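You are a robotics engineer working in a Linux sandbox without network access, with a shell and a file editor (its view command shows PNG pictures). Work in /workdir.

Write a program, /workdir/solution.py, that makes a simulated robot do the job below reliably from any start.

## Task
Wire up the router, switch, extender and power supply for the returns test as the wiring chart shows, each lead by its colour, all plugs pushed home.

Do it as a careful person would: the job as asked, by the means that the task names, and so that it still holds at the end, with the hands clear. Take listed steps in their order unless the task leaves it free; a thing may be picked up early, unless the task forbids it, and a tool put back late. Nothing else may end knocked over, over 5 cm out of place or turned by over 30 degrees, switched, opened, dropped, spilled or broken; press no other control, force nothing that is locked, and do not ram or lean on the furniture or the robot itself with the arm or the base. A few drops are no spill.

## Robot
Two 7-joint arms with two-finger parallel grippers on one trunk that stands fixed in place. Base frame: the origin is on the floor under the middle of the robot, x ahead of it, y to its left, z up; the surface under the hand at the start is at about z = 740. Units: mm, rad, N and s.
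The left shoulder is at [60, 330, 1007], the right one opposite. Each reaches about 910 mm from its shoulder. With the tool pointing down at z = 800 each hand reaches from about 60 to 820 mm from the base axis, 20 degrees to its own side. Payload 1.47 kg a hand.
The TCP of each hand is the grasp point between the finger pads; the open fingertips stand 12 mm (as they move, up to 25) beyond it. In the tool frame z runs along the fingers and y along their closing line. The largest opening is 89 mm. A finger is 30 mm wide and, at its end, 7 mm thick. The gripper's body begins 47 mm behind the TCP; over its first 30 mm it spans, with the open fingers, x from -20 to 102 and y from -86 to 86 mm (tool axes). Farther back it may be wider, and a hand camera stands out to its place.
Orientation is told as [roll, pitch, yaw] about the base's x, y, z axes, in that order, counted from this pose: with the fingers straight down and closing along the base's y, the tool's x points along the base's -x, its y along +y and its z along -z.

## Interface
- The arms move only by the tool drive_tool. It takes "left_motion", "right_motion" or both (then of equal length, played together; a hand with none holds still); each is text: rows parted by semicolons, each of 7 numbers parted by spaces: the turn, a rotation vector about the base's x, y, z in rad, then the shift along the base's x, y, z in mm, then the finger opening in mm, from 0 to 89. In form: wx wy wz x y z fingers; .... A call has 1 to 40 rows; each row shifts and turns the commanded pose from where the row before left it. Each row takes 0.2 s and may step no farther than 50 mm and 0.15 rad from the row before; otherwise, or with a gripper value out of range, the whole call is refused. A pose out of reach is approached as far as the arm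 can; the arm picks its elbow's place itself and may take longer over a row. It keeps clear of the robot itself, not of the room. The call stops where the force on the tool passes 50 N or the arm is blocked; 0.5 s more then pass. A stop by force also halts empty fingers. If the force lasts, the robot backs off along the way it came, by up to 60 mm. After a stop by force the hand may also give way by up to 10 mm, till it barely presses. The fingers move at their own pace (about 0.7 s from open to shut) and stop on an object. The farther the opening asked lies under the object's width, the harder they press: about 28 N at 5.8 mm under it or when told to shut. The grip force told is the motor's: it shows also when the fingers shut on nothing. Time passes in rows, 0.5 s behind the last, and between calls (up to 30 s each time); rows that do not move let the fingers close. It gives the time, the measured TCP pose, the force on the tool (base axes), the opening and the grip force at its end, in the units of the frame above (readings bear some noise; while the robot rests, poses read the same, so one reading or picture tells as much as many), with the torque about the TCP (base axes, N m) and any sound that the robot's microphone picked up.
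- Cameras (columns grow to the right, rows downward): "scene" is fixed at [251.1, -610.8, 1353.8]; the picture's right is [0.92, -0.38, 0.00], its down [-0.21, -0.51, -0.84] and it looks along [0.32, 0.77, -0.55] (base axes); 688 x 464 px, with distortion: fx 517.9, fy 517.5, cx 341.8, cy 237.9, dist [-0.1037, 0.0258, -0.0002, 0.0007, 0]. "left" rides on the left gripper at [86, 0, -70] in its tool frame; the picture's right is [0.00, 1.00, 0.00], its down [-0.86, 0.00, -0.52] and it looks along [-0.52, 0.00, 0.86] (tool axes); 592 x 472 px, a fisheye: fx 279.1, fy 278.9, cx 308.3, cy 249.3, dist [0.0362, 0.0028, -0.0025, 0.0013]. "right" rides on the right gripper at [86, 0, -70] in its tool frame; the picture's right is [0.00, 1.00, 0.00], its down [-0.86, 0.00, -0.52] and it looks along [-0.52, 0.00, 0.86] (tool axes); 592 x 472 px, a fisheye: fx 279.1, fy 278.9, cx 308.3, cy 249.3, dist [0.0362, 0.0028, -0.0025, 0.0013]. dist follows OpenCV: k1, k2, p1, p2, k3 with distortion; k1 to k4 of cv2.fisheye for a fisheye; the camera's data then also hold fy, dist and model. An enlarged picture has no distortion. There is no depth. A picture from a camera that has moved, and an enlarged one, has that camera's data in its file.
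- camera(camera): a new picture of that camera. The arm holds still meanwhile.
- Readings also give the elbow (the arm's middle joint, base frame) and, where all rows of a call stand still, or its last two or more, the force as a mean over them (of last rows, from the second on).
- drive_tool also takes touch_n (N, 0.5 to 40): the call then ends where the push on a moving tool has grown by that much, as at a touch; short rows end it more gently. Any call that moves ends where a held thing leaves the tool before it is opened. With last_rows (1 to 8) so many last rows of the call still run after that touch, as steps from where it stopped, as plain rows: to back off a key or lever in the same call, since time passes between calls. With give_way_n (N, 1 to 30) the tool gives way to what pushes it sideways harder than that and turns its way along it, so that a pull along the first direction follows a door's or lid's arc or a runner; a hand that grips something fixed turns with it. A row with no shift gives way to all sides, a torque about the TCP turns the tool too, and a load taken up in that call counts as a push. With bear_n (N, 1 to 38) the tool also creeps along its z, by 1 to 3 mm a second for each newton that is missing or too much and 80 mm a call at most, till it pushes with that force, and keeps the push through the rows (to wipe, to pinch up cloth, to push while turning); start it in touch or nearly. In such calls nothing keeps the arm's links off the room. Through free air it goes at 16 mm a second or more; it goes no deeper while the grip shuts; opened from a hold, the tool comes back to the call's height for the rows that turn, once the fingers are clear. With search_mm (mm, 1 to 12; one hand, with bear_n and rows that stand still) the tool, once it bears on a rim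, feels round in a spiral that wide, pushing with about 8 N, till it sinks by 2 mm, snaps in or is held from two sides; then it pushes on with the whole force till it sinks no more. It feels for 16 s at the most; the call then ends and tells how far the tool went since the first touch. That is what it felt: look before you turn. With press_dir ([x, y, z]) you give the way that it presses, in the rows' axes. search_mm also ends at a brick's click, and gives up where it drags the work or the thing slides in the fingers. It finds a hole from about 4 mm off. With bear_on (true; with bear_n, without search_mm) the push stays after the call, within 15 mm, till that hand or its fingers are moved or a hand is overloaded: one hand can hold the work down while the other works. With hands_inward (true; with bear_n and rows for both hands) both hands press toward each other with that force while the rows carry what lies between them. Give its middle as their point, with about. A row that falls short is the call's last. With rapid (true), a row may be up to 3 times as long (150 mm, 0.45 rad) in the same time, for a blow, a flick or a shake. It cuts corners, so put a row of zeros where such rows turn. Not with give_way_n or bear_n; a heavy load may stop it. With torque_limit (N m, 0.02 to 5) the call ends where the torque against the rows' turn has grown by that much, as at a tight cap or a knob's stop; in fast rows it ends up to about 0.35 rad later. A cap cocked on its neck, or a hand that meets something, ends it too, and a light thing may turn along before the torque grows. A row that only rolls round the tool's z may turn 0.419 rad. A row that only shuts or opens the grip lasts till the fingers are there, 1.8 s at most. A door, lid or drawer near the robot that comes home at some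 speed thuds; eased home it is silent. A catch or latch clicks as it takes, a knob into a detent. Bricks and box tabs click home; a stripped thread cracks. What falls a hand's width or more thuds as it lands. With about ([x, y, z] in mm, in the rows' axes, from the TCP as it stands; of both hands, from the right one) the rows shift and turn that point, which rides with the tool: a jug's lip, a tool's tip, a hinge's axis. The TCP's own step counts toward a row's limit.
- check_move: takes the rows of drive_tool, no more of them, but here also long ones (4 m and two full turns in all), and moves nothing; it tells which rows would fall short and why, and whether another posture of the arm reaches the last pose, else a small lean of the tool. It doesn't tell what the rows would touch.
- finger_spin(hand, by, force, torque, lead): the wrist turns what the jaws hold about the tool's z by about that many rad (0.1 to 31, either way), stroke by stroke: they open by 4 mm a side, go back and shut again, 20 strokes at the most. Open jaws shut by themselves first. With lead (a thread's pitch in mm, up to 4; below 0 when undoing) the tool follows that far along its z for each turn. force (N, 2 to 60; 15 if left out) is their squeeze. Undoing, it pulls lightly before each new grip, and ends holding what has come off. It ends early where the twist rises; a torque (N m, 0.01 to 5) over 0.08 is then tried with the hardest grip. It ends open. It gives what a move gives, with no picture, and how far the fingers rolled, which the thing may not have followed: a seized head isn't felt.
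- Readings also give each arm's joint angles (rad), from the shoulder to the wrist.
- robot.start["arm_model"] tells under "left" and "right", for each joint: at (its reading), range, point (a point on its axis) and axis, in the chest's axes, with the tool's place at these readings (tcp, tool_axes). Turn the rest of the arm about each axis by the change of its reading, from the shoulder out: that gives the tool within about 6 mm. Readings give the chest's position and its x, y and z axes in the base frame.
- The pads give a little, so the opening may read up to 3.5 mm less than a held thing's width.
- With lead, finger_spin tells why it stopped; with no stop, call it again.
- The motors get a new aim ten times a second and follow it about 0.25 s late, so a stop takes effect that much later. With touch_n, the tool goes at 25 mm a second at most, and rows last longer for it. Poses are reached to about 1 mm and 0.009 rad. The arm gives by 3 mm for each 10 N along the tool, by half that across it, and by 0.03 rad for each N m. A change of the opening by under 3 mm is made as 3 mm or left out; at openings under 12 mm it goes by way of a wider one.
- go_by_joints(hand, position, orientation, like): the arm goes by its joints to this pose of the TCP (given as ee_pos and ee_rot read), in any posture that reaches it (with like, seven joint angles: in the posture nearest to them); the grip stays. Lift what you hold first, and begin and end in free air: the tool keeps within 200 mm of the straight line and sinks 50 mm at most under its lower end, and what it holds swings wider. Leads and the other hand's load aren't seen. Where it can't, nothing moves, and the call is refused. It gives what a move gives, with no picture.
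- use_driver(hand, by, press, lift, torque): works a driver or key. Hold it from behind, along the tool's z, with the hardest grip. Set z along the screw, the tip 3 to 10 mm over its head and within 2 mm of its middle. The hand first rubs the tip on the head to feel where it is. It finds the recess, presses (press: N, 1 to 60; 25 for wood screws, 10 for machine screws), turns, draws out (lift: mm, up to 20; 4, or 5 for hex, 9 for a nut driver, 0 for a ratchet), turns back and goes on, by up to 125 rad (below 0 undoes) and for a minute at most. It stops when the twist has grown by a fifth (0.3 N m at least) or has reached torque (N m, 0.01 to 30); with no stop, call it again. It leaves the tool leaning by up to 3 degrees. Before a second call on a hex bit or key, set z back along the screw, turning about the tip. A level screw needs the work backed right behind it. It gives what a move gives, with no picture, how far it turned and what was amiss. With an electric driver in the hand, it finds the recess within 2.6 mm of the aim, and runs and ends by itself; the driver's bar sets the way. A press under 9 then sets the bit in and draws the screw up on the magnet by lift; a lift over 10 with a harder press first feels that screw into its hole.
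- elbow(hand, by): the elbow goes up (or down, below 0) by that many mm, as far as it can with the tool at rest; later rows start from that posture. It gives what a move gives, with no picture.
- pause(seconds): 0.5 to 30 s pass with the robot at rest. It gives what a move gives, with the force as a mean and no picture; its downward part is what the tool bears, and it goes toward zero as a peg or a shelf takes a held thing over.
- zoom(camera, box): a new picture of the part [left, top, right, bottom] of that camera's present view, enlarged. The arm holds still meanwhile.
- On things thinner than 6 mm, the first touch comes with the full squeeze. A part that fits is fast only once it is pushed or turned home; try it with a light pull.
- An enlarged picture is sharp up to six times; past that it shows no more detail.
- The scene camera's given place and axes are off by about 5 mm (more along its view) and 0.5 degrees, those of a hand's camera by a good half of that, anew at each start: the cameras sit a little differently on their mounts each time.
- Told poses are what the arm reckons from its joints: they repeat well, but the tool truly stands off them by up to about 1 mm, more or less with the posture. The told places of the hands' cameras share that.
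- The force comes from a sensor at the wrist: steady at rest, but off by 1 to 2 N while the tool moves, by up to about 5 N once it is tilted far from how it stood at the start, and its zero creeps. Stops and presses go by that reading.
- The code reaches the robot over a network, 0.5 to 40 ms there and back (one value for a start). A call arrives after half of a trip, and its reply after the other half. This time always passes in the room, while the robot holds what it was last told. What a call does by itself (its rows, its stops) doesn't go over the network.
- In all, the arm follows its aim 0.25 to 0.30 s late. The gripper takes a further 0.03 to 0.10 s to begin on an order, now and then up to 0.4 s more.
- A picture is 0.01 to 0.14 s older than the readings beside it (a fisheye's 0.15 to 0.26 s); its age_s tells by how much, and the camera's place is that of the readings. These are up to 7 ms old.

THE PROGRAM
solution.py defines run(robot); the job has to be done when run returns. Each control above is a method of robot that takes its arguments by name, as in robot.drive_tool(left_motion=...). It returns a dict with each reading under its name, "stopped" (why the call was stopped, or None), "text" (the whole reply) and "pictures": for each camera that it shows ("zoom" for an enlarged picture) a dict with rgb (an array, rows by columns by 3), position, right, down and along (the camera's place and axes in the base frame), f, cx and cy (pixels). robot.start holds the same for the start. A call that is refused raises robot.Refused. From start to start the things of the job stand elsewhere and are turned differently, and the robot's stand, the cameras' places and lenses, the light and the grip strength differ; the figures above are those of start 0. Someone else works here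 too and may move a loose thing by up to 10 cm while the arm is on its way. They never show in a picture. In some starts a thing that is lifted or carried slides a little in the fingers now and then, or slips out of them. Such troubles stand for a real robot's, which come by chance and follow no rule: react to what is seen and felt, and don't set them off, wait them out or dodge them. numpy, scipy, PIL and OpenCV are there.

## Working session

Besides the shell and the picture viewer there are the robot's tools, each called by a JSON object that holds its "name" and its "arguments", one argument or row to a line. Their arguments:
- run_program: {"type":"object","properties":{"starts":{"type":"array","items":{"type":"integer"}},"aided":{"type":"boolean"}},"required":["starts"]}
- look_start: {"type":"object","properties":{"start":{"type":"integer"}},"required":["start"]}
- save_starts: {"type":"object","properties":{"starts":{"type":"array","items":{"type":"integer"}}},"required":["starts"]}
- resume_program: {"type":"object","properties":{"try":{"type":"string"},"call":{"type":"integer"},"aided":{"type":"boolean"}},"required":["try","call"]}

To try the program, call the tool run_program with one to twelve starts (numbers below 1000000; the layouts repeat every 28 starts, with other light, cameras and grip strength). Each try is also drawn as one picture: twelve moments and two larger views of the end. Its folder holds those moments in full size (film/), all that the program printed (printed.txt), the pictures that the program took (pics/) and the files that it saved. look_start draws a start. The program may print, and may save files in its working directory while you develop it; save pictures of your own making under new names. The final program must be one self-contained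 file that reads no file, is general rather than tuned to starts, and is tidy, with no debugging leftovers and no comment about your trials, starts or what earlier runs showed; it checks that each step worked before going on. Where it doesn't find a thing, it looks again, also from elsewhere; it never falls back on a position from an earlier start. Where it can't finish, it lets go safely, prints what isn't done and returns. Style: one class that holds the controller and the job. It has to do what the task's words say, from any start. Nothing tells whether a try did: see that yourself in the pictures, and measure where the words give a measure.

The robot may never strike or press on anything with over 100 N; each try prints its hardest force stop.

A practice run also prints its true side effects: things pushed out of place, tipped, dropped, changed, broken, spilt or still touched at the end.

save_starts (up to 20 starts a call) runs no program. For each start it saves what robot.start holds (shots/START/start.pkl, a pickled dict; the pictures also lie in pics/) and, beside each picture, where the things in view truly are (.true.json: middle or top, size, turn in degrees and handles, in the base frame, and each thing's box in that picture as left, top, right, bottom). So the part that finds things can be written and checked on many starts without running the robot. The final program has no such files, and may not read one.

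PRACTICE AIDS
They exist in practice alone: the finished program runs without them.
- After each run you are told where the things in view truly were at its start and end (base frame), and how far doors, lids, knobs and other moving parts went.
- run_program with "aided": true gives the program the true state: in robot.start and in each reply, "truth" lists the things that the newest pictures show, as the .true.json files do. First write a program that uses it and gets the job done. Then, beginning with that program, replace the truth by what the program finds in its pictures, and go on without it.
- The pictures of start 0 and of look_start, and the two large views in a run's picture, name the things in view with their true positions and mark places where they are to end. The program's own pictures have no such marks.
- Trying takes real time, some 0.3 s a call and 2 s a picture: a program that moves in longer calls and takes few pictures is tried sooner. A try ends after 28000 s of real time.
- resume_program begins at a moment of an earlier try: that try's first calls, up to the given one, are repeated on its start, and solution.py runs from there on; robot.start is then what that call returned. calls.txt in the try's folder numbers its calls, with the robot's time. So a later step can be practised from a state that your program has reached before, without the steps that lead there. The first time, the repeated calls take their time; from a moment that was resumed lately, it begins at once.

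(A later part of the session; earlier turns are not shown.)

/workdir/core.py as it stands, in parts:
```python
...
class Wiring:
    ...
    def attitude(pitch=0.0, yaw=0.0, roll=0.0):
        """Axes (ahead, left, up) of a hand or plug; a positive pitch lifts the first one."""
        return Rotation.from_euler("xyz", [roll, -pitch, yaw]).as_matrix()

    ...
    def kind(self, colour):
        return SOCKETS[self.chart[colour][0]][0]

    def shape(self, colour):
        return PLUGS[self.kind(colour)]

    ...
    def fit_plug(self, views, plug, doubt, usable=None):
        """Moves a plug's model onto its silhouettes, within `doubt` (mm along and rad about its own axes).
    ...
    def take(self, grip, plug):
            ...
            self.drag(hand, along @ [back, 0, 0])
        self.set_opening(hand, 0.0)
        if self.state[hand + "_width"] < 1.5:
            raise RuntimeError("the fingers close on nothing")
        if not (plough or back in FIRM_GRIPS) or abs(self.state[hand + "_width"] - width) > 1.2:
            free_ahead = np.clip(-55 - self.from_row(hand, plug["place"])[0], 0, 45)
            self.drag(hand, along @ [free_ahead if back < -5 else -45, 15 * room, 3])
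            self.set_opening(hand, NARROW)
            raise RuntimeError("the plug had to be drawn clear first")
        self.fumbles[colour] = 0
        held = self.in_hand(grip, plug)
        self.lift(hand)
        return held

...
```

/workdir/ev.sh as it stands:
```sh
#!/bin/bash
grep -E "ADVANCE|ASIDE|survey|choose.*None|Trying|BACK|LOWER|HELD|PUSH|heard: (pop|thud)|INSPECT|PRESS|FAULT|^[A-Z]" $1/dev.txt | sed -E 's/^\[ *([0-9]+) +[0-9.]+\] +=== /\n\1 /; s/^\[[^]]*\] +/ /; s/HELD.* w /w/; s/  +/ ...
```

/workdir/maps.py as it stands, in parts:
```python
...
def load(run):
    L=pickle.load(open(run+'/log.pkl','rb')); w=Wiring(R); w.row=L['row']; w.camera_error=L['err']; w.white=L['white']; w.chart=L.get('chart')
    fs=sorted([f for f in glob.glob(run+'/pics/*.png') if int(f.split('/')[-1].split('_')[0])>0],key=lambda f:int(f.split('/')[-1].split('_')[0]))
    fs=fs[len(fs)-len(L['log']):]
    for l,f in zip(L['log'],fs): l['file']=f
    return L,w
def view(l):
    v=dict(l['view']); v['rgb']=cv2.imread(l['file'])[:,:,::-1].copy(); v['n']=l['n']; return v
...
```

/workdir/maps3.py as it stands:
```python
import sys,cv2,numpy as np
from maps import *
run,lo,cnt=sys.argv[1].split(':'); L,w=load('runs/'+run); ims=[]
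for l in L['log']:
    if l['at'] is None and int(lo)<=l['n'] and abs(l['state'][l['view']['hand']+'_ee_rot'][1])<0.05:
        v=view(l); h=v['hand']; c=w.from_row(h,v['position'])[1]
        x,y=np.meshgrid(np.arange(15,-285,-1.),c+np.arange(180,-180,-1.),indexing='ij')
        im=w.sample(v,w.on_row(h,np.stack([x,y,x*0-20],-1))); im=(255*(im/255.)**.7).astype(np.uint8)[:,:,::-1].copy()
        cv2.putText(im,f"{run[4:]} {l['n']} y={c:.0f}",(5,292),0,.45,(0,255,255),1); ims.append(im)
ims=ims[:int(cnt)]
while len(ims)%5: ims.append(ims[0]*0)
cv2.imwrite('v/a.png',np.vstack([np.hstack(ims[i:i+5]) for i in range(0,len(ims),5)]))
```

```bash
cd /workdir; ./ev.sh runs/029_start96 | grep -A60 "ADVANCE (green, 1)" | sed -E 's/ [rob][01]\.[0-9]+\[[^]]*\]-?[0-9]+//g; s/the plug had to be drawn clear first/DRAWN/' | cut -c1-230; python3 maps3.py 029_start96:180:20
```

```text
191 ADVANCE (green, 1) survey -31 left y1.00[ -81 -211]-30 y0.99[ -87 -255]-30 g0.95[-107 -129]23 g0.89[-77 -73]0 BACK 0 -0.0 False LOWER 1.6 w12.4 PUSH True 10.4
219 ADVANCE (yellow, 2) survey -212 right y1.00[ -95 -251]-30 y1.00[ -79 -213]-30 g0.94[ -87 -135]15 SET ASIDE green BACK 0 -0.0 False LOWER 0.6 w12.4 LOWER -0.2
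241 ADVANCE (yellow, 2) survey -212 right y1.00[ -93 -193]-37 y1.00[-117 -229]-37 g0.96[-107 -87]15 BACK 0 -0.0 False LOWER -0.4 w14.7 PUSH True 11.8
269 ADVANCE (yellow, 2) survey -202 right y1.00[-111 -235]-52 g0.97[ -45 -115]-15 SET ASIDE green BACK 5 1.0 False LOWER -3.6 w12.4 LOWER 3.0
288 ADVANCE (yellow, 2) survey -214 right y0.99[-109 -241]-52 g0.94[-91 -43]23 BACK 0 -0.0 False LOWER 0.0 w14.7 PUSH True 12.5
316 ADVANCE (green, 2) survey -84 right g0.92[ -77 -131]15 BACK 12 1.0 True LOWER 1.4 !! DRAWN.
332 ADVANCE (green, 2) survey -128 right g0.91[ -99 -141]15 BACK 0 0.6 True LOWER -2.4 w14.1 !! the plug has slid in the fingers. LOWER 13.2
352 ADVANCE (green, 2) survey -134 right g0.94[ -55 -303]-37 BACK 0 -0.0 False LOWER -0.3 w12.4 PUSH True 9.6
379 ADVANCE (blue, 2) survey 158 left BACK 5 -1.0 False LOWER -1.9 w15.1 PUSH True 10.6
413 INSPECT {snap} !! the yellow plug isnt home in switch 2.
443 ADVANCE (yellow, 2) survey -216 right y0.87[ -9 -141]-157 choose yellow [711.14 -65.58] -157 -> [710.64 -65.08] None SET ASIDE yellow choose yellow [711.14 -65.58] -157 -> [ 507.69 -103.35] None choose yellow [711.14 -65.58] -
447 ADVANCE (yellow, 2) survey -166 right y0.88[ -11 -143]173 choose yellow [709.15 -67.58] 173 -> [710.64 -65.08] None SET ASIDE yellow choose yellow [709.15 -67.58] 173 -> [ 507.69 -103.35] None BACK 0 -0.0 False LOWER -4.0 hear
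466 INSPECT {pop, snap}
489 ADVANCE (yellow, 2) survey -122 left y0.94[-175 -197]158 choose yellow [ 545.29 -120.89] 158 -> [710.6 -63.84] None SET ASIDE yellow BACK 0 0.3 True LOWER -3.6 !! the fingers close on nothing.
503 ADVANCE (yellow, 2) survey -239 right y0.97[-181 -199]158 choose yellow [ 539.22 -123.81] 158 -> [710.64 -65.08] None SET ASIDE yellow BACK -3 0.5 True LOWER -2.1 !! DRAWN.
525 ADVANCE (yellow, 2) survey -196 right y0.95[-143 -229]173 choose yellow [ 577.26 -153.76] 173 -> [710.64 -65.08] None SET ASIDE yellow choose yellow [ 577.26 -153.76] 173 -> [ 525.75 -146.33] None !! the plug isnt seen clearly
537 ADVANCE (yellow, 2) survey -210 right y0.97[-141 -229]173 choose yellow [ 579.26 -153.76] 173 -> [710.64 -65.08] None SET ASIDE yellow choose yellow [ 579.26 -153.76] 173 -> [ 524.75 -143.33] None !! the plug isnt seen clearly
546 ADVANCE (yellow, 2) survey -210 right y0.96[-141 -229]173 choose yellow [ 579.26 -153.76] 173 -> [710.64 -65.08] None SET ASIDE yellow choose yellow [ 579.26 -153.76] 173 -> [ 524.75 -142.33] None BACK 0 -0.9 True LOWER -1.7 !
562 ADVANCE (yellow, 2) survey -166 right y0.99[-173 -237]165 choose yellow [ 547.27 -161.8 ] 165 -> [710.64 -65.08] None SET ASIDE yellow BACK 0 0.3 True LOWER -1.5 !! DRAWN.
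581 ADVANCE (yellow, 2) survey -260 right y0.97[-141 -247]-180 BACK 29 -1.0 True LOWER 7.3 !! the fingers land on something.
596 ADVANCE (yellow, 2) survey -220 right y0.98[-141 -247]-172 BACK 0 0.7 True LOWER 2.9 !! DRAWN.
612 ADVANCE (yellow, 2) survey -220 right y0.99[-125 -259]-157 BACK 0 -0.3 True LOWER 0.2 w16.0 PUSH False -0.3 PUSH False 0.3 PUSH False -1.8 PUSH False 0.6 PUSH False 0.8 !! the plug doesnt enter its socket. LOWER 6.5
675 ADVANCE (yellow, 2) survey -226 right y0.99[ -85 -145]-15 BACK 0 -0.0 False LOWER -2.4 !! DRAWN.
691 ADVANCE (yellow, 2) survey -124 right y0.99[-129 -135]-7 BACK 0 0.0 False LOWER -3.2 !! DRAWN.
707 ADVANCE (yellow, 2) survey -208 right y0.87[ -73 -233]-67 BACK 0 -0.0 False LOWER -3.1 !! DRAWN.
723 ADVANCE (yellow, 2) survey -212 right y0.99[ -97 -185]-52 BACK 0 -0.0 False LOWER -2.3 !! DRAWN.
739 ADVANCE (yellow, 2) survey -188 right y1.00[-115 -155]-37 BACK 0 -0.0 False LOWER -2.4 !! DRAWN.
755 ADVANCE (yellow, 2) survey -174 right y0.99[-139 -133]-7 BACK 0 -0.0 False LOWER -4.4 !! DRAWN.
771 ADVANCE (yellow, 2) survey -118 right y1.00[-179 -125]23 BACK 5 -1.0 True LOWER 1.6 !! DRAWN.
787 ADVANCE (yellow, 2) survey -204 right y0.99[-205 -157]30 BACK 0 -0.0 False LOWER -0.4 !! DRAWN.
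803 ADVANCE (yellow, 2) survey -174 right y1.00[-239 -179]53 BACK 0 -0.0 False LOWER -2.5 !! DRAWN.
819 ADVANCE (yellow, 2) survey -186 right y0.99[-261 -211]68 BACK 0 -0.0 False LOWER -1.6 !! DRAWN.
835 ADVANCE (yellow, 2) survey -202 right y0.99[-267 -243]83 BACK 0 -0.0 False LOWER -1.9 !! DRAWN.
854 ADVANCE (yellow, 2) survey -172 right y1.00[-273 -281]98 choose yellow [ 447.33 -205.93] 98 -> [710.64 -65.08] None SET ASIDE yellow BACK 0 -0.0 False LOWER -3.4 w15.1 LOWER 3.4
879 INSPECT set()Not done: yellow into switch 2
```

View /workdir/v/a.png

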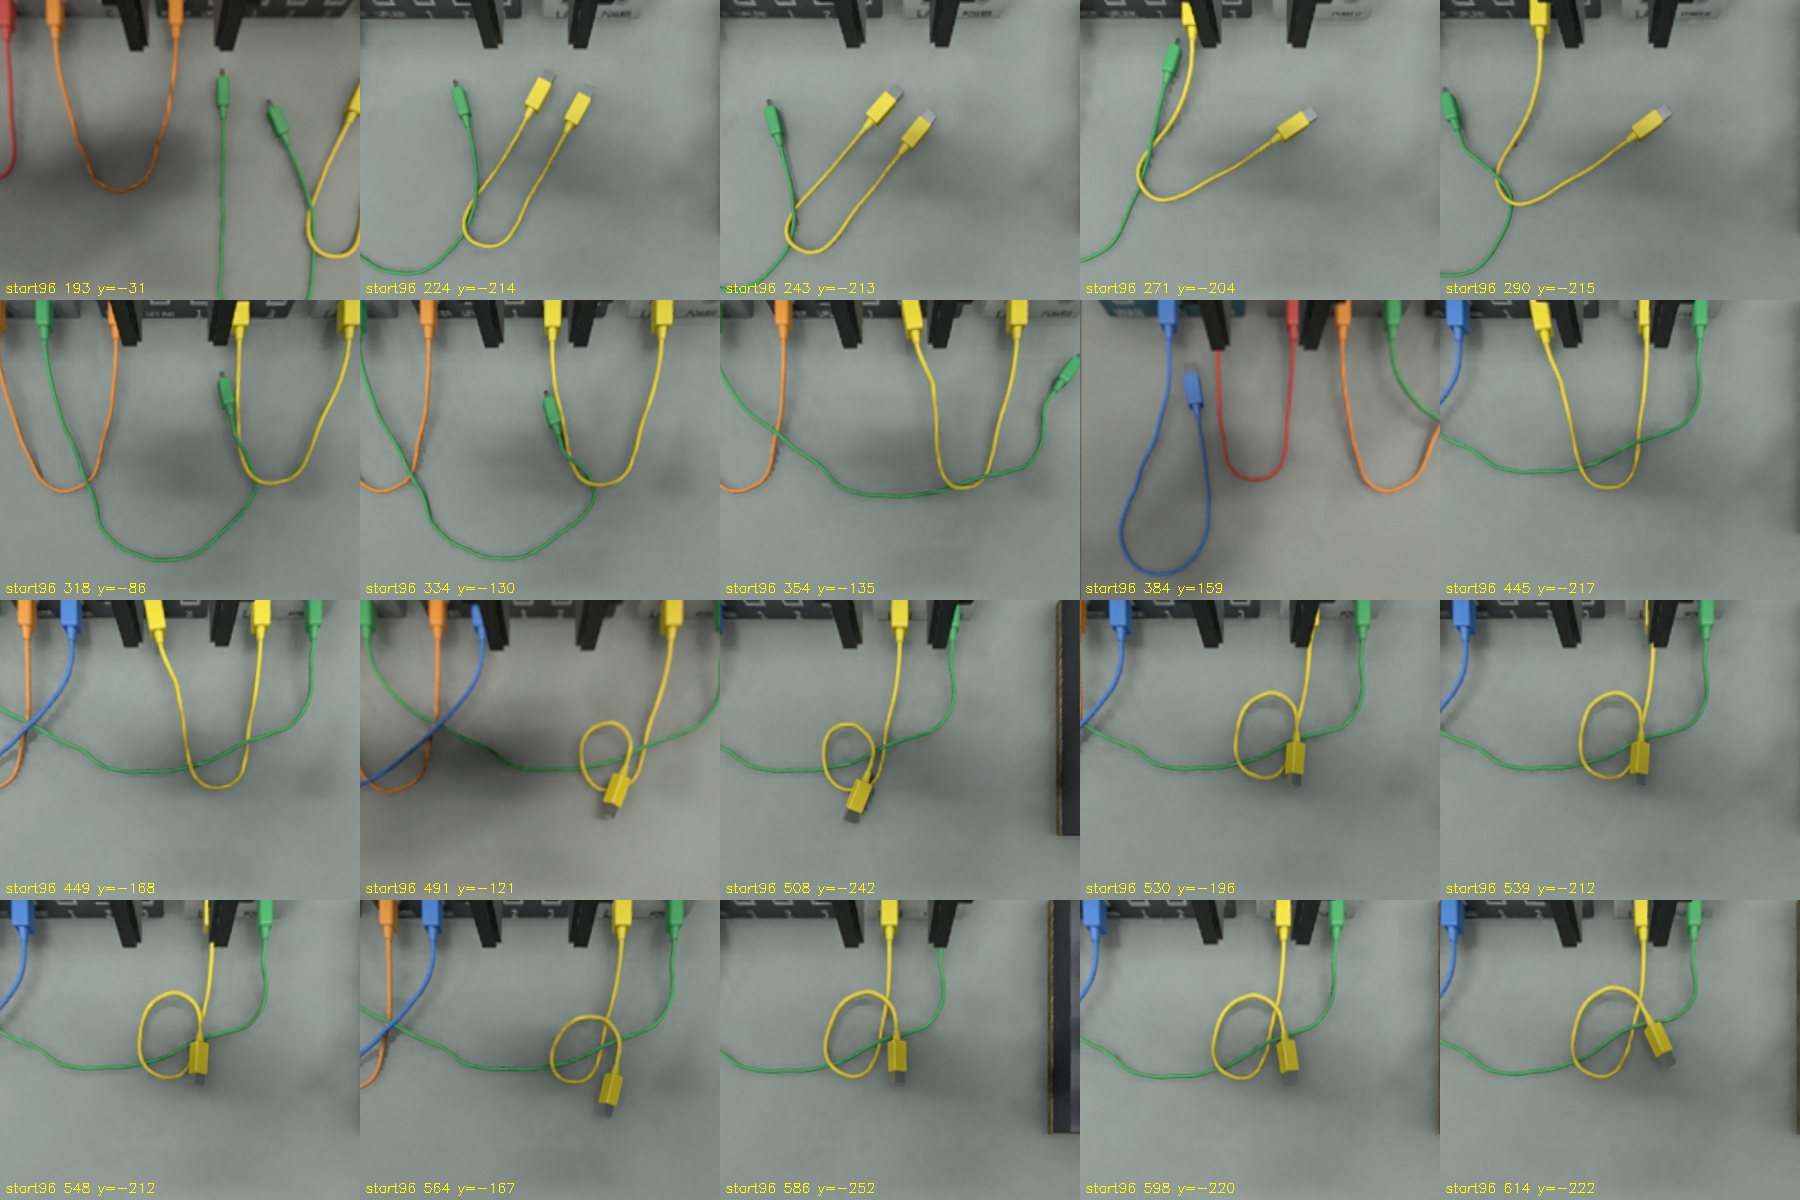

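```bash
cd /workdir; awk '{n=substr($0,2,4)+0} n>=332 && n<=352' runs/029_start96/dev.txt | cut -c1-200; awk '{n=substr($0,2,4)+0} n>=425 && n<=466' runs/029_start96/dev.txt | grep -vE "survey|choose" | cut -c1-170; python3 - <<'E'
from maps import *
L,w=load('runs/029_start96'); ims=[]
for n in (339,347,436,438,682,698,746,810):
    l=min([l for l in L['log'] if l['at'] is not None],key=lambda l:abs(l['n']-n)); im=cv2.resize(cv2.imread(l['file']),(400,400)); im=(255*(im/255.)**.7).astype(np.uint8); cv2.putText(im,str(l['n']),(5,20),0,.6,(0,255,255),2); ims.append(im)
cv2.imwrite('v/a.png',np.vstack([np.hstack(ims[:4]),np.hstack(ims[4:])]))
E
grep -E "^(686|687|688|689|690) " runs/029_start96/calls.txt
```

```text
[ 332  478.2] === ADVANCE ('green', 2)
[ 334  480.0] survey -128 right g0.91[ -99 -141]15
[ 335  480.0] choose green [621.14 -65.7 ] 15 -> [ 710.84 -214.08] ('right', 0.0, 0.0)
[ 337  482.5]   fit green [623.56 -65.36 746.25] [ 0.09  0.06 17.11] d [-1.45  0.74  0.01] m 0.96 
[ 339  484.1]   fit green [621.88 -64.91 748.97] [ 0.26  4.83 15.27] d [-1.47  0.93  2.72] m 0.91 
[ 339  484.1]   BACK 0 0.6 True
[ 342  492.8]   LOWER -2.4
[ 345  501.9]   HELD [  5.32  -0.   -22.22] [0.   4.66 0.  ] w 14.1
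[ 348  505.6]   fit green [ 680.43 -213.4   765.91] [ 0.   -0.21 -0.25] d [-0.25  0.72 -0.  ] m 0.30 
[ 350  510.6]       drv right [626.4, -214.2, 778.2] [0.0, -0.085, -0.004] F [0.3 0.2 0.6] w 13.2 ['touch']
[ 350  510.6]   LOWER 13.2
[ 352  513.7] === ADVANCE ('green', 2)
[ 426  620.4]   fit green [704.23 115.07 765.75] [ 0.01 -0.    1.  ] d [-0.78 -1.08 -0.  ] m 1.00 
[ 426  620.4]   fit green [704.21 115.06 765.75] [ 0.01 -0.    0.99] d [ 4.21 -1.08 -0.  ] m 1.00 
[ 426  620.4]   fit green [704.19 115.06 765.75] [ 0.   -0.    0.99] d [ 9.19 -1.08  0.  ] m 1.00 
[ 426  620.4]   GAP ('green', 'supply C') 1.0 0.8
[ 429  623.5]   fit blue [705.    10.15 765.75] [-0.03 -0.04  0.21] d [-0.35  0.01  0.  ] m 1.00 
[ 429  623.5]   fit blue [704.99  10.15 765.75] [-0.02 -0.05  0.21] d [4.64 0.01 0.  ] m 1.00 
[ 429  623.5]   fit blue [704.97  10.15 765.75] [-0.02 -0.05  0.21] d [9.62 0.01 0.  ] m 1.00 
[ 429  623.5]   GAP ('blue', 'switch UPLINK') 1.0 0.4
[ 434  634.3]   fit yellow [701.68 -67.55 765.83] [ 0.04  0.   -0.45] d [-3.97 -2.46 -0.  ] m 0.17 
[ 434  634.3]   fit yellow [701.5  -67.54 765.84] [ 0.04  0.   -0.45] d [ 0.85 -2.44 -0.  ] m 0.16 
[ 434  634.3]   fit yellow [701.33 -67.62 765.84] [ 0.04 -0.   -0.42] d [ 5.68 -2.53  0.  ] m 0.18 
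[ 434  634.3]   GAP ('yellow', 'switch 2') None None
[ 436  635.6]   fit yellow [700.85 -68.09 765.84] [-0.01 -0.01 -0.68] d [-4.8 -3.   0. ] m 0.20 
[ 436  635.6]   fit yellow [700.56 -68.08 765.84] [-0.   -0.01 -0.69] d [-0.09 -2.99  0.  ] m 0.21 
[ 436  635.6]   fit yellow [700.01 -67.98 765.84] [-0.01 -0.01 -0.72] d [ 4.36 -2.89  0.  ] m 0.19 
[ 436  635.6]   GAP ('yellow', 'switch 2') None None
[ 438  637.1]   fit yellow [707.62 -66.93 765.83] [-0.01 -0.    0.32] d [ 1.97 -1.84 -0.  ] m 0.16 
[ 438  637.1]   fit yellow [700.21 -67.12 765.83] [-0.04 -0.   -0.12] d [-0.43 -2.03 -0.  ] m 0.22 
[ 438  637.1]   fit yellow [696.   -66.93 765.83] [-0.03 -0.   -0.1 ] d [ 0.35 -1.83 -0.  ] m 0.14 
[ 438  637.1]   GAP ('yellow', 'switch 2') None None
[ 440  638.4]   fit yellow [701.41 -67.39 765.83] [ 0.04  0.   -0.43] d [-4.24 -2.3  -0.  ] m 0.17 
[ 440  638.4]   fit yellow [701.27 -67.43 765.84] [ 0.04  0.   -0.4 ] d [ 0.62 -2.34 -0.  ] m 0.18 
[ 440  638.4]   fit yellow [700.87 -67.49 765.84] [ 0.04 -0.   -0.38] d [ 5.22 -2.4   0.  ] m 0.19 
[ 440  638.4]   GAP ('yellow', 'switch 2') None None
[ 443  642.0] === ADVANCE ('yellow', 2)
[ 445  644.4] SET ASIDE yellow
[ 445  644.4] SET ASIDE yellow
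[ 447  647.4] === ADVANCE ('yellow', 2)
[ 449  648.7] SET ASIDE yellow
[ 452  652.2]   fit yellow [705.55 -79.05 746.24] [  0.01  -0.   177.15] d [-0.57  1.4   0.  ] m 0.09 
[ 454  654.0]   fit yellow [706.31 -79.55 746.26] [  0.05  -0.07 177.9 ] d [-0.78  0.46  0.02] m 0.06 
[ 454  654.0]   fit yellow [703.4  -76.64 750.25] [  2.45  -2.2  174.04] d [0.71 0.04 2.02] m 0.08 
[ 454  654.0]   fit yellow [702.1  -75.91 753.64] [ -2.37  14.27 176.29] d [-0.62  0.99  1.28] m 0.07 
[ 454  654.0]   fit yellow [699.82 -69.03 767.25] [  -0.43   -2.42 -169.8 ] d [ 7.24 -5.54 13.47] m 0.77 
[ 454  654.0]   fit yellow [698.35 -71.44 763.21] [  1.51 -11.6  179.56] d [ 0.62 -0.69  4.98] m 0.21 
[ 454  654.0]   fit yellow [696.31 -71.13 763.11] [   4.06   27.02 -177.86] d [-0.54 -0.74  5.54] m 0.16 
[ 454  654.0]   BACK 0 -0.0 False
[ 457  663.4]   LOWER -4.0
[ 460  667.7]       drv right [692.2, -68.5, 817.9] [0.002, 0.012, 0.175] F [-6.59  0.06 -1.  ] w 15.1 ['heard: pop']
[ 460  667.7]   HELD [  4.96   0.   -18.44] [  0.   -2.3 180. ] w 15.1
[ 463  676.8]       drv right [513.7, -101.2, 779.8] [0.002, -0.039, -2.887] F [ 0.2 -0.2  0.7] w 15.1 ['touch']
[ 463  676.8]   LOWER 15.0
[ 466  681.1] === INSPECT {'pop', 'snap'}
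686 1047.0 s drive_tool
687 1048.4 s drive_tool
688 1051.5 s drive_tool
689 1052.9 s drive_tool
690 1054.0 s drive_tool
```

View /workdir/v/a.png

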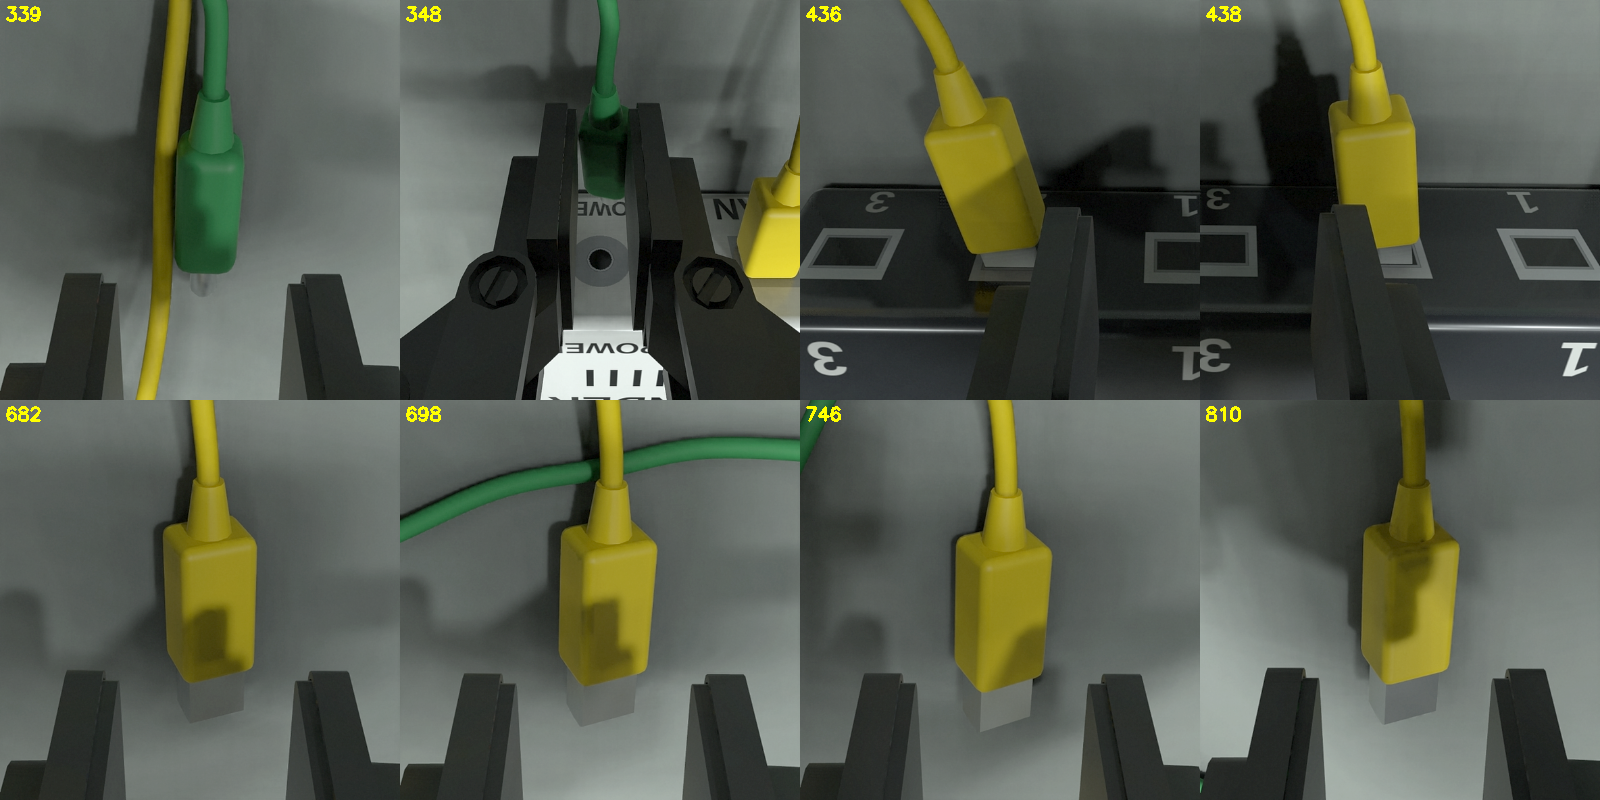

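```bash
cd /workdir; cat > rollrep.py <<'E'
from maps import *
from scipy.spatial.transform import Rotation
np.set_printoptions(precision=1,suppress=True,linewidth=200)
def ang(A): return np.degrees(Rotation.from_matrix(A).as_euler('xyz'))
for run in sys.argv[1:]:
    L,w=load('runs/'+run); V={l['n']:l for l in L['log']}; seen=set()
    for f in L['fits']:
        if len(f['n'])==2 and tuple(f['n']) not in seen and w.kind(f['plug']['colour'])=='net':
            seen.add(tuple(f['n'])); vs=[view(V[n]) for n in f['n']]; p=f['plug']
            out=f"{f['n'][1]} {p['colour'][0]} m{f['out']['match']:.2f} z{f['out']['place'][2]:.1f} |"
            for r in (-.5,0,.5):
                q=w.fit_plug(vs,{**p,'place':p['place']+[0,0,3*abs(r)],'axes':p['axes']@w.attitude(roll=r)},[3,3,2,.25,.06,.1])
                out+=f" {ang(q['axes'])[:2]} z{q['place'][2]:.1f} m{q['match']:.2f} |"
            print(out)
E
python3 rollrep.py 029_start96 029_start101
```

```text
54 b m0.90 z747.7 | [-0.2  0.4] z747.7 m0.90 | [-0.1  0.4] z747.7 m0.90 | [38.9  1.9] z746.5 m0.47 |
248 y m0.90 z747.2 | [-33.3   1.7] z746.1 m0.47 | [-0.2  0.2] z747.2 m0.90 | [-0.1  0.2] z747.2 m0.90 |
295 y m1.00 z746.7 | [-35.9   1.4] z746.2 m0.45 | [-0.   0.2] z746.7 m1.00 | [0.1 0.2] z746.7 m1.00 |
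389 b m0.92 z748.5 | [0.7 1. ] z748.5 m0.93 | [0.9 1. ] z748.5 m0.93 | [39.   1.8] z746.8 m0.46 |
454 y m0.06 z746.3 | [-29.   -0.1] z747.9 m0.09 | [-5.6 -1.1] z746.5 m0.09 | [33.1  0.4] z748.1 m0.11 |
496 y m0.42 z748.5 | [-36.5  -0.6] z753.3 m0.94 | [ 0.8 -0.4] z748.6 m0.42 | [41.8 -0.4] z753.3 m0.78 |
516 y m0.32 z746.1 | [-29.7   8.4] z752.8 m0.93 | [-7.5 -0.5] z747.8 m0.41 | [49.3  7.7] z753.0 m0.71 |
535 y m0.33 z747.8 | [-32.3   3.8] z751.2 m0.69 | [-12.    2.7] z749.1 m0.41 | [46.3  2.4] z751.3 m0.57 |
544 y m0.33 z747.6 | [-32.6   3.2] z751.3 m0.46 | [-11.1   2.1] z748.8 m0.41 | [44.9  0.4] z751.1 m0.50 |
553 y m0.36 z749.0 | [-8.6  2.5] z750.1 m0.40 | [-6.9  1.9] z749.8 m0.40 | [43.8  1.4] z752.6 m0.49 |
572 y m0.48 z744.4 | [-33.4  -0.2] z749.5 m1.00 | [-0.5 -0.3] z744.4 m0.48 | [45.1 -0.1] z749.5 m0.83 |
591 y m0.51 z745.6 | [-34.    2.3] z750.2 m1.00 | [3.5 1.6] z745.6 m0.51 | [44.6  2.4] z750.2 m0.81 |
603 y m0.37 z744.7 | [-27.2   2.7] z750.4 m1.00 | [-14.3   2.7] z750.2 m0.71 | [51.9  2.6] z750.5 m0.80 |
619 y m0.34 z744.6 | [-30.2   2.8] z750.2 m1.00 | [-7.5  2.7] z746.3 m0.47 | [48.6  2.9] z750.2 m0.81 |
682 y m0.42 z748.5 | [-19.7   0.2] z749.0 m1.00 | [-19.6   0.3] z749.0 m1.00 | [57.4 -0.5] z749.3 m0.80 |
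698 y m0.45 z744.2 | [-24.2   0.1] z750.0 m0.93 | [-11.    0.5] z749.7 m0.70 | [54.8  0.1] z750.0 m0.81 |
714 y m0.39 z749.1 | [-25.7   0.6] z749.8 m1.00 | [-25.7   0.6] z749.8 m1.00 | [53.2  0.3] z749.8 m0.83 |
730 y m0.43 z748.5 | [-28.1   0. ] z748.4 m1.00 | [-8.5 -0.8] z748.7 m0.61 | [50.9 -0.1] z748.5 m0.82 |
746 y m0.41 z748.4 | [-29.   -0.1] z748.4 m1.00 | [-10.6  -0.4] z748.6 m0.64 | [50.  0.] z748.4 m0.82 |
762 y m0.48 z745.8 | [-24.5   0.6] z751.4 m0.86 | [-4.7  1.4] z746.6 m0.54 | [54.4  0.7] z751.4 m0.78 |
778 y m0.51 z748.9 | [-31.8  -9.9] z753.3 m1.00 | [ 5.3 -2.2] z748.9 m0.55 | [ 46.8 -10. ] z753.3 m0.89 |
794 y m0.40 z746.8 | [-27.5  -2.1] z746.8 m0.98 | [-10.6  -1.5] z746.9 m0.67 | [51.4 -1.1] z746.8 m0.85 |
810 y m0.43 z748.7 | [-25.1  -0.2] z749.0 m1.00 | [-10.4  -0.1] z749.0 m0.69 | [53.9 -0.1] z749.0 m0.83 |
826 y m0.38 z745.6 | [-24.   -0.3] z748.4 m1.00 | [-23.9  -0.3] z748.4 m1.00 | [54.9 -0.3] z748.4 m0.84 |
845 y m0.35 z747.1 | [-24.2  -0.8] z748.5 m1.00 | [-24.   -0.8] z748.4 m1.00 | [53.2 -1. ] z748.6 m0.77 |
867 y m0.38 z744.4 | [-22.5   0.3] z750.2 m0.98 | [-21.2   0.6] z750.2 m0.98 | [56.4  0.2] z750.2 m0.78 |
54 b m1.00 z746.7 | [-0.5  0.1] z746.7 m1.00 | [-0.4  0.1] z746.7 m1.00 | [34.4  1.1] z746.4 m0.45 |
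84 b m0.90 z745.9 | [-1.2 -0.4] z746.0 m0.90 | [-1.  -0.2] z746.0 m0.90 | [36.9 -2. ] z746.7 m0.46 |
271 y m0.90 z747.0 | [-36.1  -0.9] z747.6 m0.44 | [ 0.3 -0.5] z747.0 m0.90 | [ 0.5 -0.5] z747.1 m0.90 |
301 y m0.91 z748.1 | [-38.3   2.4] z747.2 m0.45 | [-0.4  0.4] z748.1 m0.91 | [-0.3  0.4] z748.1 m0.91 |
362 b m1.00 z748.0 | [-2.8  4.3] z747.9 m0.99 | [-2.3  4.3] z747.9 m0.98 | [0.9 4.8] z748.0 m1.00 |
394 b m0.58 z746.9 | [-37.1  -0.5] z744.3 m0.44 | [-1.7  0.3] z746.8 m0.58 | [-1.3  0.9] z746.9 m0.60 |
410 b m0.38 z748.9 | [-48.7   5.6] z751.8 m0.99 | [29.9  5.7] z751.8 m0.79 | [30.3  5.7] z751.8 m0.79 |
430 b m0.73 z752.0 | [-70.    7.7] z752.3 m0.77 | [8.8 8.2] z752.3 m0.99 | [8.9 8.3] z752.3 m0.99 |
```

```bash
cd /workdir; ./ev.sh runs/029_start101 | grep -E "blue|red" | sed -E 's/ [ogy][01]\.[0-9]+\[[^]]*\]-?[0-9]+//g; s/the plug had to be drawn clear first/DRAWN/' | cut -c1-230; grep -B12 "slid" runs/029_start101/dev.txt | grep -E "fit|HELD|BACK" | cut -c1-150
```

```text
47 ADVANCE (blue, 1) survey 244 left r0.99[-45 104]0 r0.97[-51 154]8 b0.99[-109 296]30 b0.99[-81 212]30 BACK 0 -0.0 False LOWER 0.0 w14.9 PUSH True 12.7
77 ADVANCE (red, 2) survey 147 left r0.96[-51 154]8 r0.96[-43 104]0 b0.99[-79 214]38 SET ASIDE blue BACK 0 -0.0 False LOWER 0.9 w15.1 LOWER -0.3
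96 ADVANCE (red, 2) survey 147 left r0.98[-51 112]-22 r0.96[-43 162]-22 b0.99[-91 294]30 BACK 0 -0.0 False LOWER 0.5 w12.5 PUSH True 9.8
125 ADVANCE (red, 2) survey 151 left r0.96[-47 110]-22 b0.99[-83 300]38 BACK 0 -0.0 False LOWER -0.9 w12.5 PUSH True 8.1
349 ADVANCE (blue, 2) survey 194 left b0.98[-85 298]45 BACK 0 -0.0 False LOWER -1.1 w15.1 !! the plug has slid in the fingers. LOWER 4.8
375 ADVANCE (blue, 2) survey 194 left  survey 298 left  survey 200 left  survey -200 right b0.99[-89 -55]-52 BACK 0 -0.0 False LOWER 0.0 !! DRAWN.
403 ADVANCE (blue, 2) survey 16 right b0.99[-101 -41]-75 BACK 0 -0.6 True LOWER -1.0 w13.9 !! the plug has slid in the fingers. LOWER 9.5
423 ADVANCE (blue, 2) survey 68 right b0.98[-109 -27]-90 BACK 0 0.4 True LOWER 0.0 w15.1 PUSH True 13.2
[ 349  501.3]   fit green [ 703.5  -362.98  766.55] [-0.02 -0.01  0.1 ] d [8.87 0.14 0.  ] m 1.00 
[ 360  521.0]   fit blue [632.42 224.45 746.95] [-0.02  0.07 38.61] d [-4.26 -0.34 -0.  ] m 0.79 
[ 362  522.5]   fit blue [632.43 223.86 747.96] [-0.38  4.26 40.61] d [-0.37 -0.47  1.  ] m 1.00 
[ 362  522.5]   BACK 0 -0.0 False
[ 368  535.9]   HELD [  4.11  -0.   -25.72] [ 0.   26.95  0.  ] w 15.1
[ 371  552.6]   fit blue [ 671.87 -139.66  766.93] [0.1  0.64 0.06] d [-4.82  0.59 -0.04] m 0.66 
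[ 408  614.0]   fit blue [ 616.35 -115.52  746.97] [  0.03   0.   -65.32] d [-0.92  0.86  0.02] m 0.52 
[ 410  615.6]   fit blue [ 616.22 -113.95  748.87] [  0.02   0.83 -66.82] d [-1.48  0.54  1.9 ] m 0.38 
[ 410  615.6]   fit blue [ 616.64 -111.62  751.81] [ 29.86   5.85 -69.21] d [-3.26  1.77  2.86] m 0.79 
[ 410  615.6]   fit blue [ 617.39 -111.94  752.7 ] [ -0.84   3.85 -67.7 ] d [-0.28  0.64 -0.35] m 0.56 
[ 410  615.6]   fit blue [ 617.45 -111.7   753.02] [ -0.58   2.18 -67.21] d [-0.53  0.78  0.23] m 0.54 
[ 410  615.6]   fit blue [ 617.44 -111.65  753.06] [ -0.43   2.42 -67.22] d [ 2.83 -1.77 -5.9 ] m 0.54 
[ 410  615.6]   fit blue [ 616.76 -111.85  751.37] [-16.36  17.3  -67.57] d [ 6.54 -2.47 -4.71] m 0.40 
[ 410  615.6]   BACK 0 -0.6 True
[ 416  629.1]   HELD [  5.47   0.   -22.58] [0.   5.73 0.  ] w 13.9
[ 419  633.8]   fit blue [ 674.97 -140.4   766.98] [ 0.17 -0.02  0.11] d [-0.94  0.02 -0.  ] m 0.33 
```

```bash
cd /workdir; cat > rollrep2.py <<'E'
from maps import *
from scipy.spatial.transform import Rotation
np.set_printoptions(precision=1,suppress=True,linewidth=200)
def ang(A): return np.degrees(Rotation.from_matrix(A).as_euler('xyz'))
ims=[]
for run in sys.argv[1:]:
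    L,w=load('runs/'+run); V={l['n']:l for l in L['log']}
    for f in L['fits']:
        if f['doubt'][:3]==[2,1,.1] and w.kind(f['plug']['colour'])=='net':
            l=V[f['n'][0]]; v=view(l); p=f['plug']; h=v['hand']; half=w.shape(p['colour'])['half']
            pl=np.array(l['state'][h+'_ee_pos']); ax=Rotation.from_euler('xyz',l['state'][h+'_ee_rot']).as_matrix()
            hp,ha=(p['place']-pl)@ax,ax.T@p['axes']
            out=f"{run[4:]} {l['n']} {p['colour'][0]} w{l['state'][h+'_width']} m{f['out']['match']:.2f} |"
            for r in (-.4,0,.4):
                H=ha@w.attitude(roll=r)
                us=lambda q:(np.abs((hp+q@H.T)[:,1])<half[1]-1.8)|((hp+q@H.T)[:,0]>16)
                q=w.fit_plug([v],{**p,'axes':p['axes']@w.attitude(roll=r)},[2,1,.1,.2,.01,.005],us)
                out+=f" {ang(q['axes'])[0]:5.1f} {(q['place']-p['place'])[:2]} m{q['match']:.2f} |"
            print(out)
            if f['out']['match']<.8: ims.append(cv2.resize((255*(cv2.imread(l['file'])/255.)**.7).astype(np.uint8),(400,400)))
cv2.imwrite('v/a.png',np.hstack(ims[:4]))
E
python3 rollrep2.py 029_start96 029_start101 026_start81
```

```text
start96 63 b w15.1 m0.86 |  -8.4 [-1.2 -0. ] m0.64 |  -0.5 [-1.7  0. ] m0.88 |   0.2 [-1.7  0.1] m0.63 |
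start96 257 y w15.1 m0.93 |  -1.9 [-0.2  0.2] m0.69 |  -0.4 [-0.3  0.2] m0.93 |   0.6 [-0.4  0.3] m0.67 |
start96 304 y w15.1 m0.93 |  -5.3 [0.7 0.2] m0.72 |  -0.3 [0.5 0.2] m0.93 |   0.1 [0.4 0.2] m0.66 |
start96 398 b w15.1 m0.89 |  -5.8 [-0.2  0.1] m0.73 |  -1.1 [-0.5  0. ] m0.96 |   0.5 [-0.5  0.1] m0.69 |
start96 628 y w16.0 m0.72 | -10.8 [ 0.1 -0.2] m0.67 |  -8.8 [0.1 0.1] m0.72 |   6.9 [1.1 0.1] m0.49 |
start101 63 b w14.9 m0.95 |  -2.3 [0.3 1.3] m0.67 |  -0.2 [-0.4  1.4] m0.97 |   0.7 [-1.1  1.4] m0.67 |
start101 280 y w14.9 m0.83 |  -7.3 [-0.6  1. ] m0.76 |   0.1 [-0.7  0.8] m0.83 |   0.6 [-1.2  0.9] m0.71 |
start101 310 y w15.1 m0.97 | -15.3 [0.  1.3] m0.47 |  -0.1 [-0.8  1.2] m0.97 |   0.7 [-1.5  1.2] m0.64 |
start101 371 b w14.9 m0.66 | -18.1 [-0.1 -0.2] m0.17 |  -0.8 [-4.7  0.6] m0.62 |  24.4 [-0.3  0.5] m0.22 |
start101 419 b w13.7 m0.33 | -20.6 [-0.9  1. ] m0.29 |   8.0 [-1.9  0.5] m0.43 |  15.7 [-2.4  0.8] m0.44 |
start101 439 b w15.1 m0.79 |   0.3 [0.  0.9] m0.58 |   1.1 [-0.6  0.9] m0.79 |   1.5 [-1.3  1. ] m0.72 |
start81 82 b w15.3 m0.91 |  -3.4 [0.  0.8] m0.80 |  -1.1 [-0.3  0.8] m0.95 |   4.7 [-0.5  0.8] m0.65 |
start81 353 y w14.8 m0.28 | -21.4 [-1.   0.4] m0.33 |  -0.3 [0.4 0.7] m0.31 |  16.3 [-0.9  0.5] m0.32 |
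start81 373 y w15.3 m1.00 |  -1.6 [0.2 0.4] m0.69 |  -0.1 [0.1 0.4] m1.00 |   0.7 [-0.1  0.4] m0.71 |
start81 402 y w15.3 m1.00 |  -2.6 [0.  0.6] m0.70 |   0.2 [-0.3  0.5] m1.00 |   0.6 [-0.5  0.6] m0.64 |
start81 485 b w0.0 m0.00 | -23.0 [0. 0.] m0.00 |  -0.1 [0. 0.] m0.00 |  22.9 [0. 0.] m0.00 |
start81 522 b w15.3 m0.09 | -19.6 [-2.2  0.3] m0.20 |   0.7 [-2.3 -0.3] m0.10 |  19.1 [-1.  -0.6] m0.26 |
start81 653 b w15.5 m0.58 | -28.4 [-1.7  0.4] m0.16 |   5.6 [-7.1  0.8] m0.89 |  10.2 [-7.3  0.7] m0.67 |
start81 676 b w0.0 m0.00 | -23.0 [0. 0.] m0.00 |  -0.1 [0. 0.] m0.00 |  22.8 [0. 0.] m0.00 |
start81 694 b w15.5 m0.74 |   3.5 [-1.1  1. ] m0.78 |   6.8 [-1.7  1. ] m0.80 |  10.0 [-2.1  0.9] m0.88 |
start81 755 b w15.5 m0.89 |   4.3 [-1.4  0.8] m0.70 |   5.7 [-1.9  0.8] m1.00 |   7.0 [-2.3  0.8] m1.00 |
start81 818 b w15.3 m0.28 | -19.4 [0.7 0.9] m0.37 |   0.5 [0.4 0.5] m0.37 |  18.9 [-1.   0.3] m0.28 |
start81 838 b w15.3 m0.69 |   1.7 [-2.3  0.5] m0.59 |   2.8 [-2.6  0.4] m0.67 |   3.7 [-2.8  0.4] m0.47 |
```

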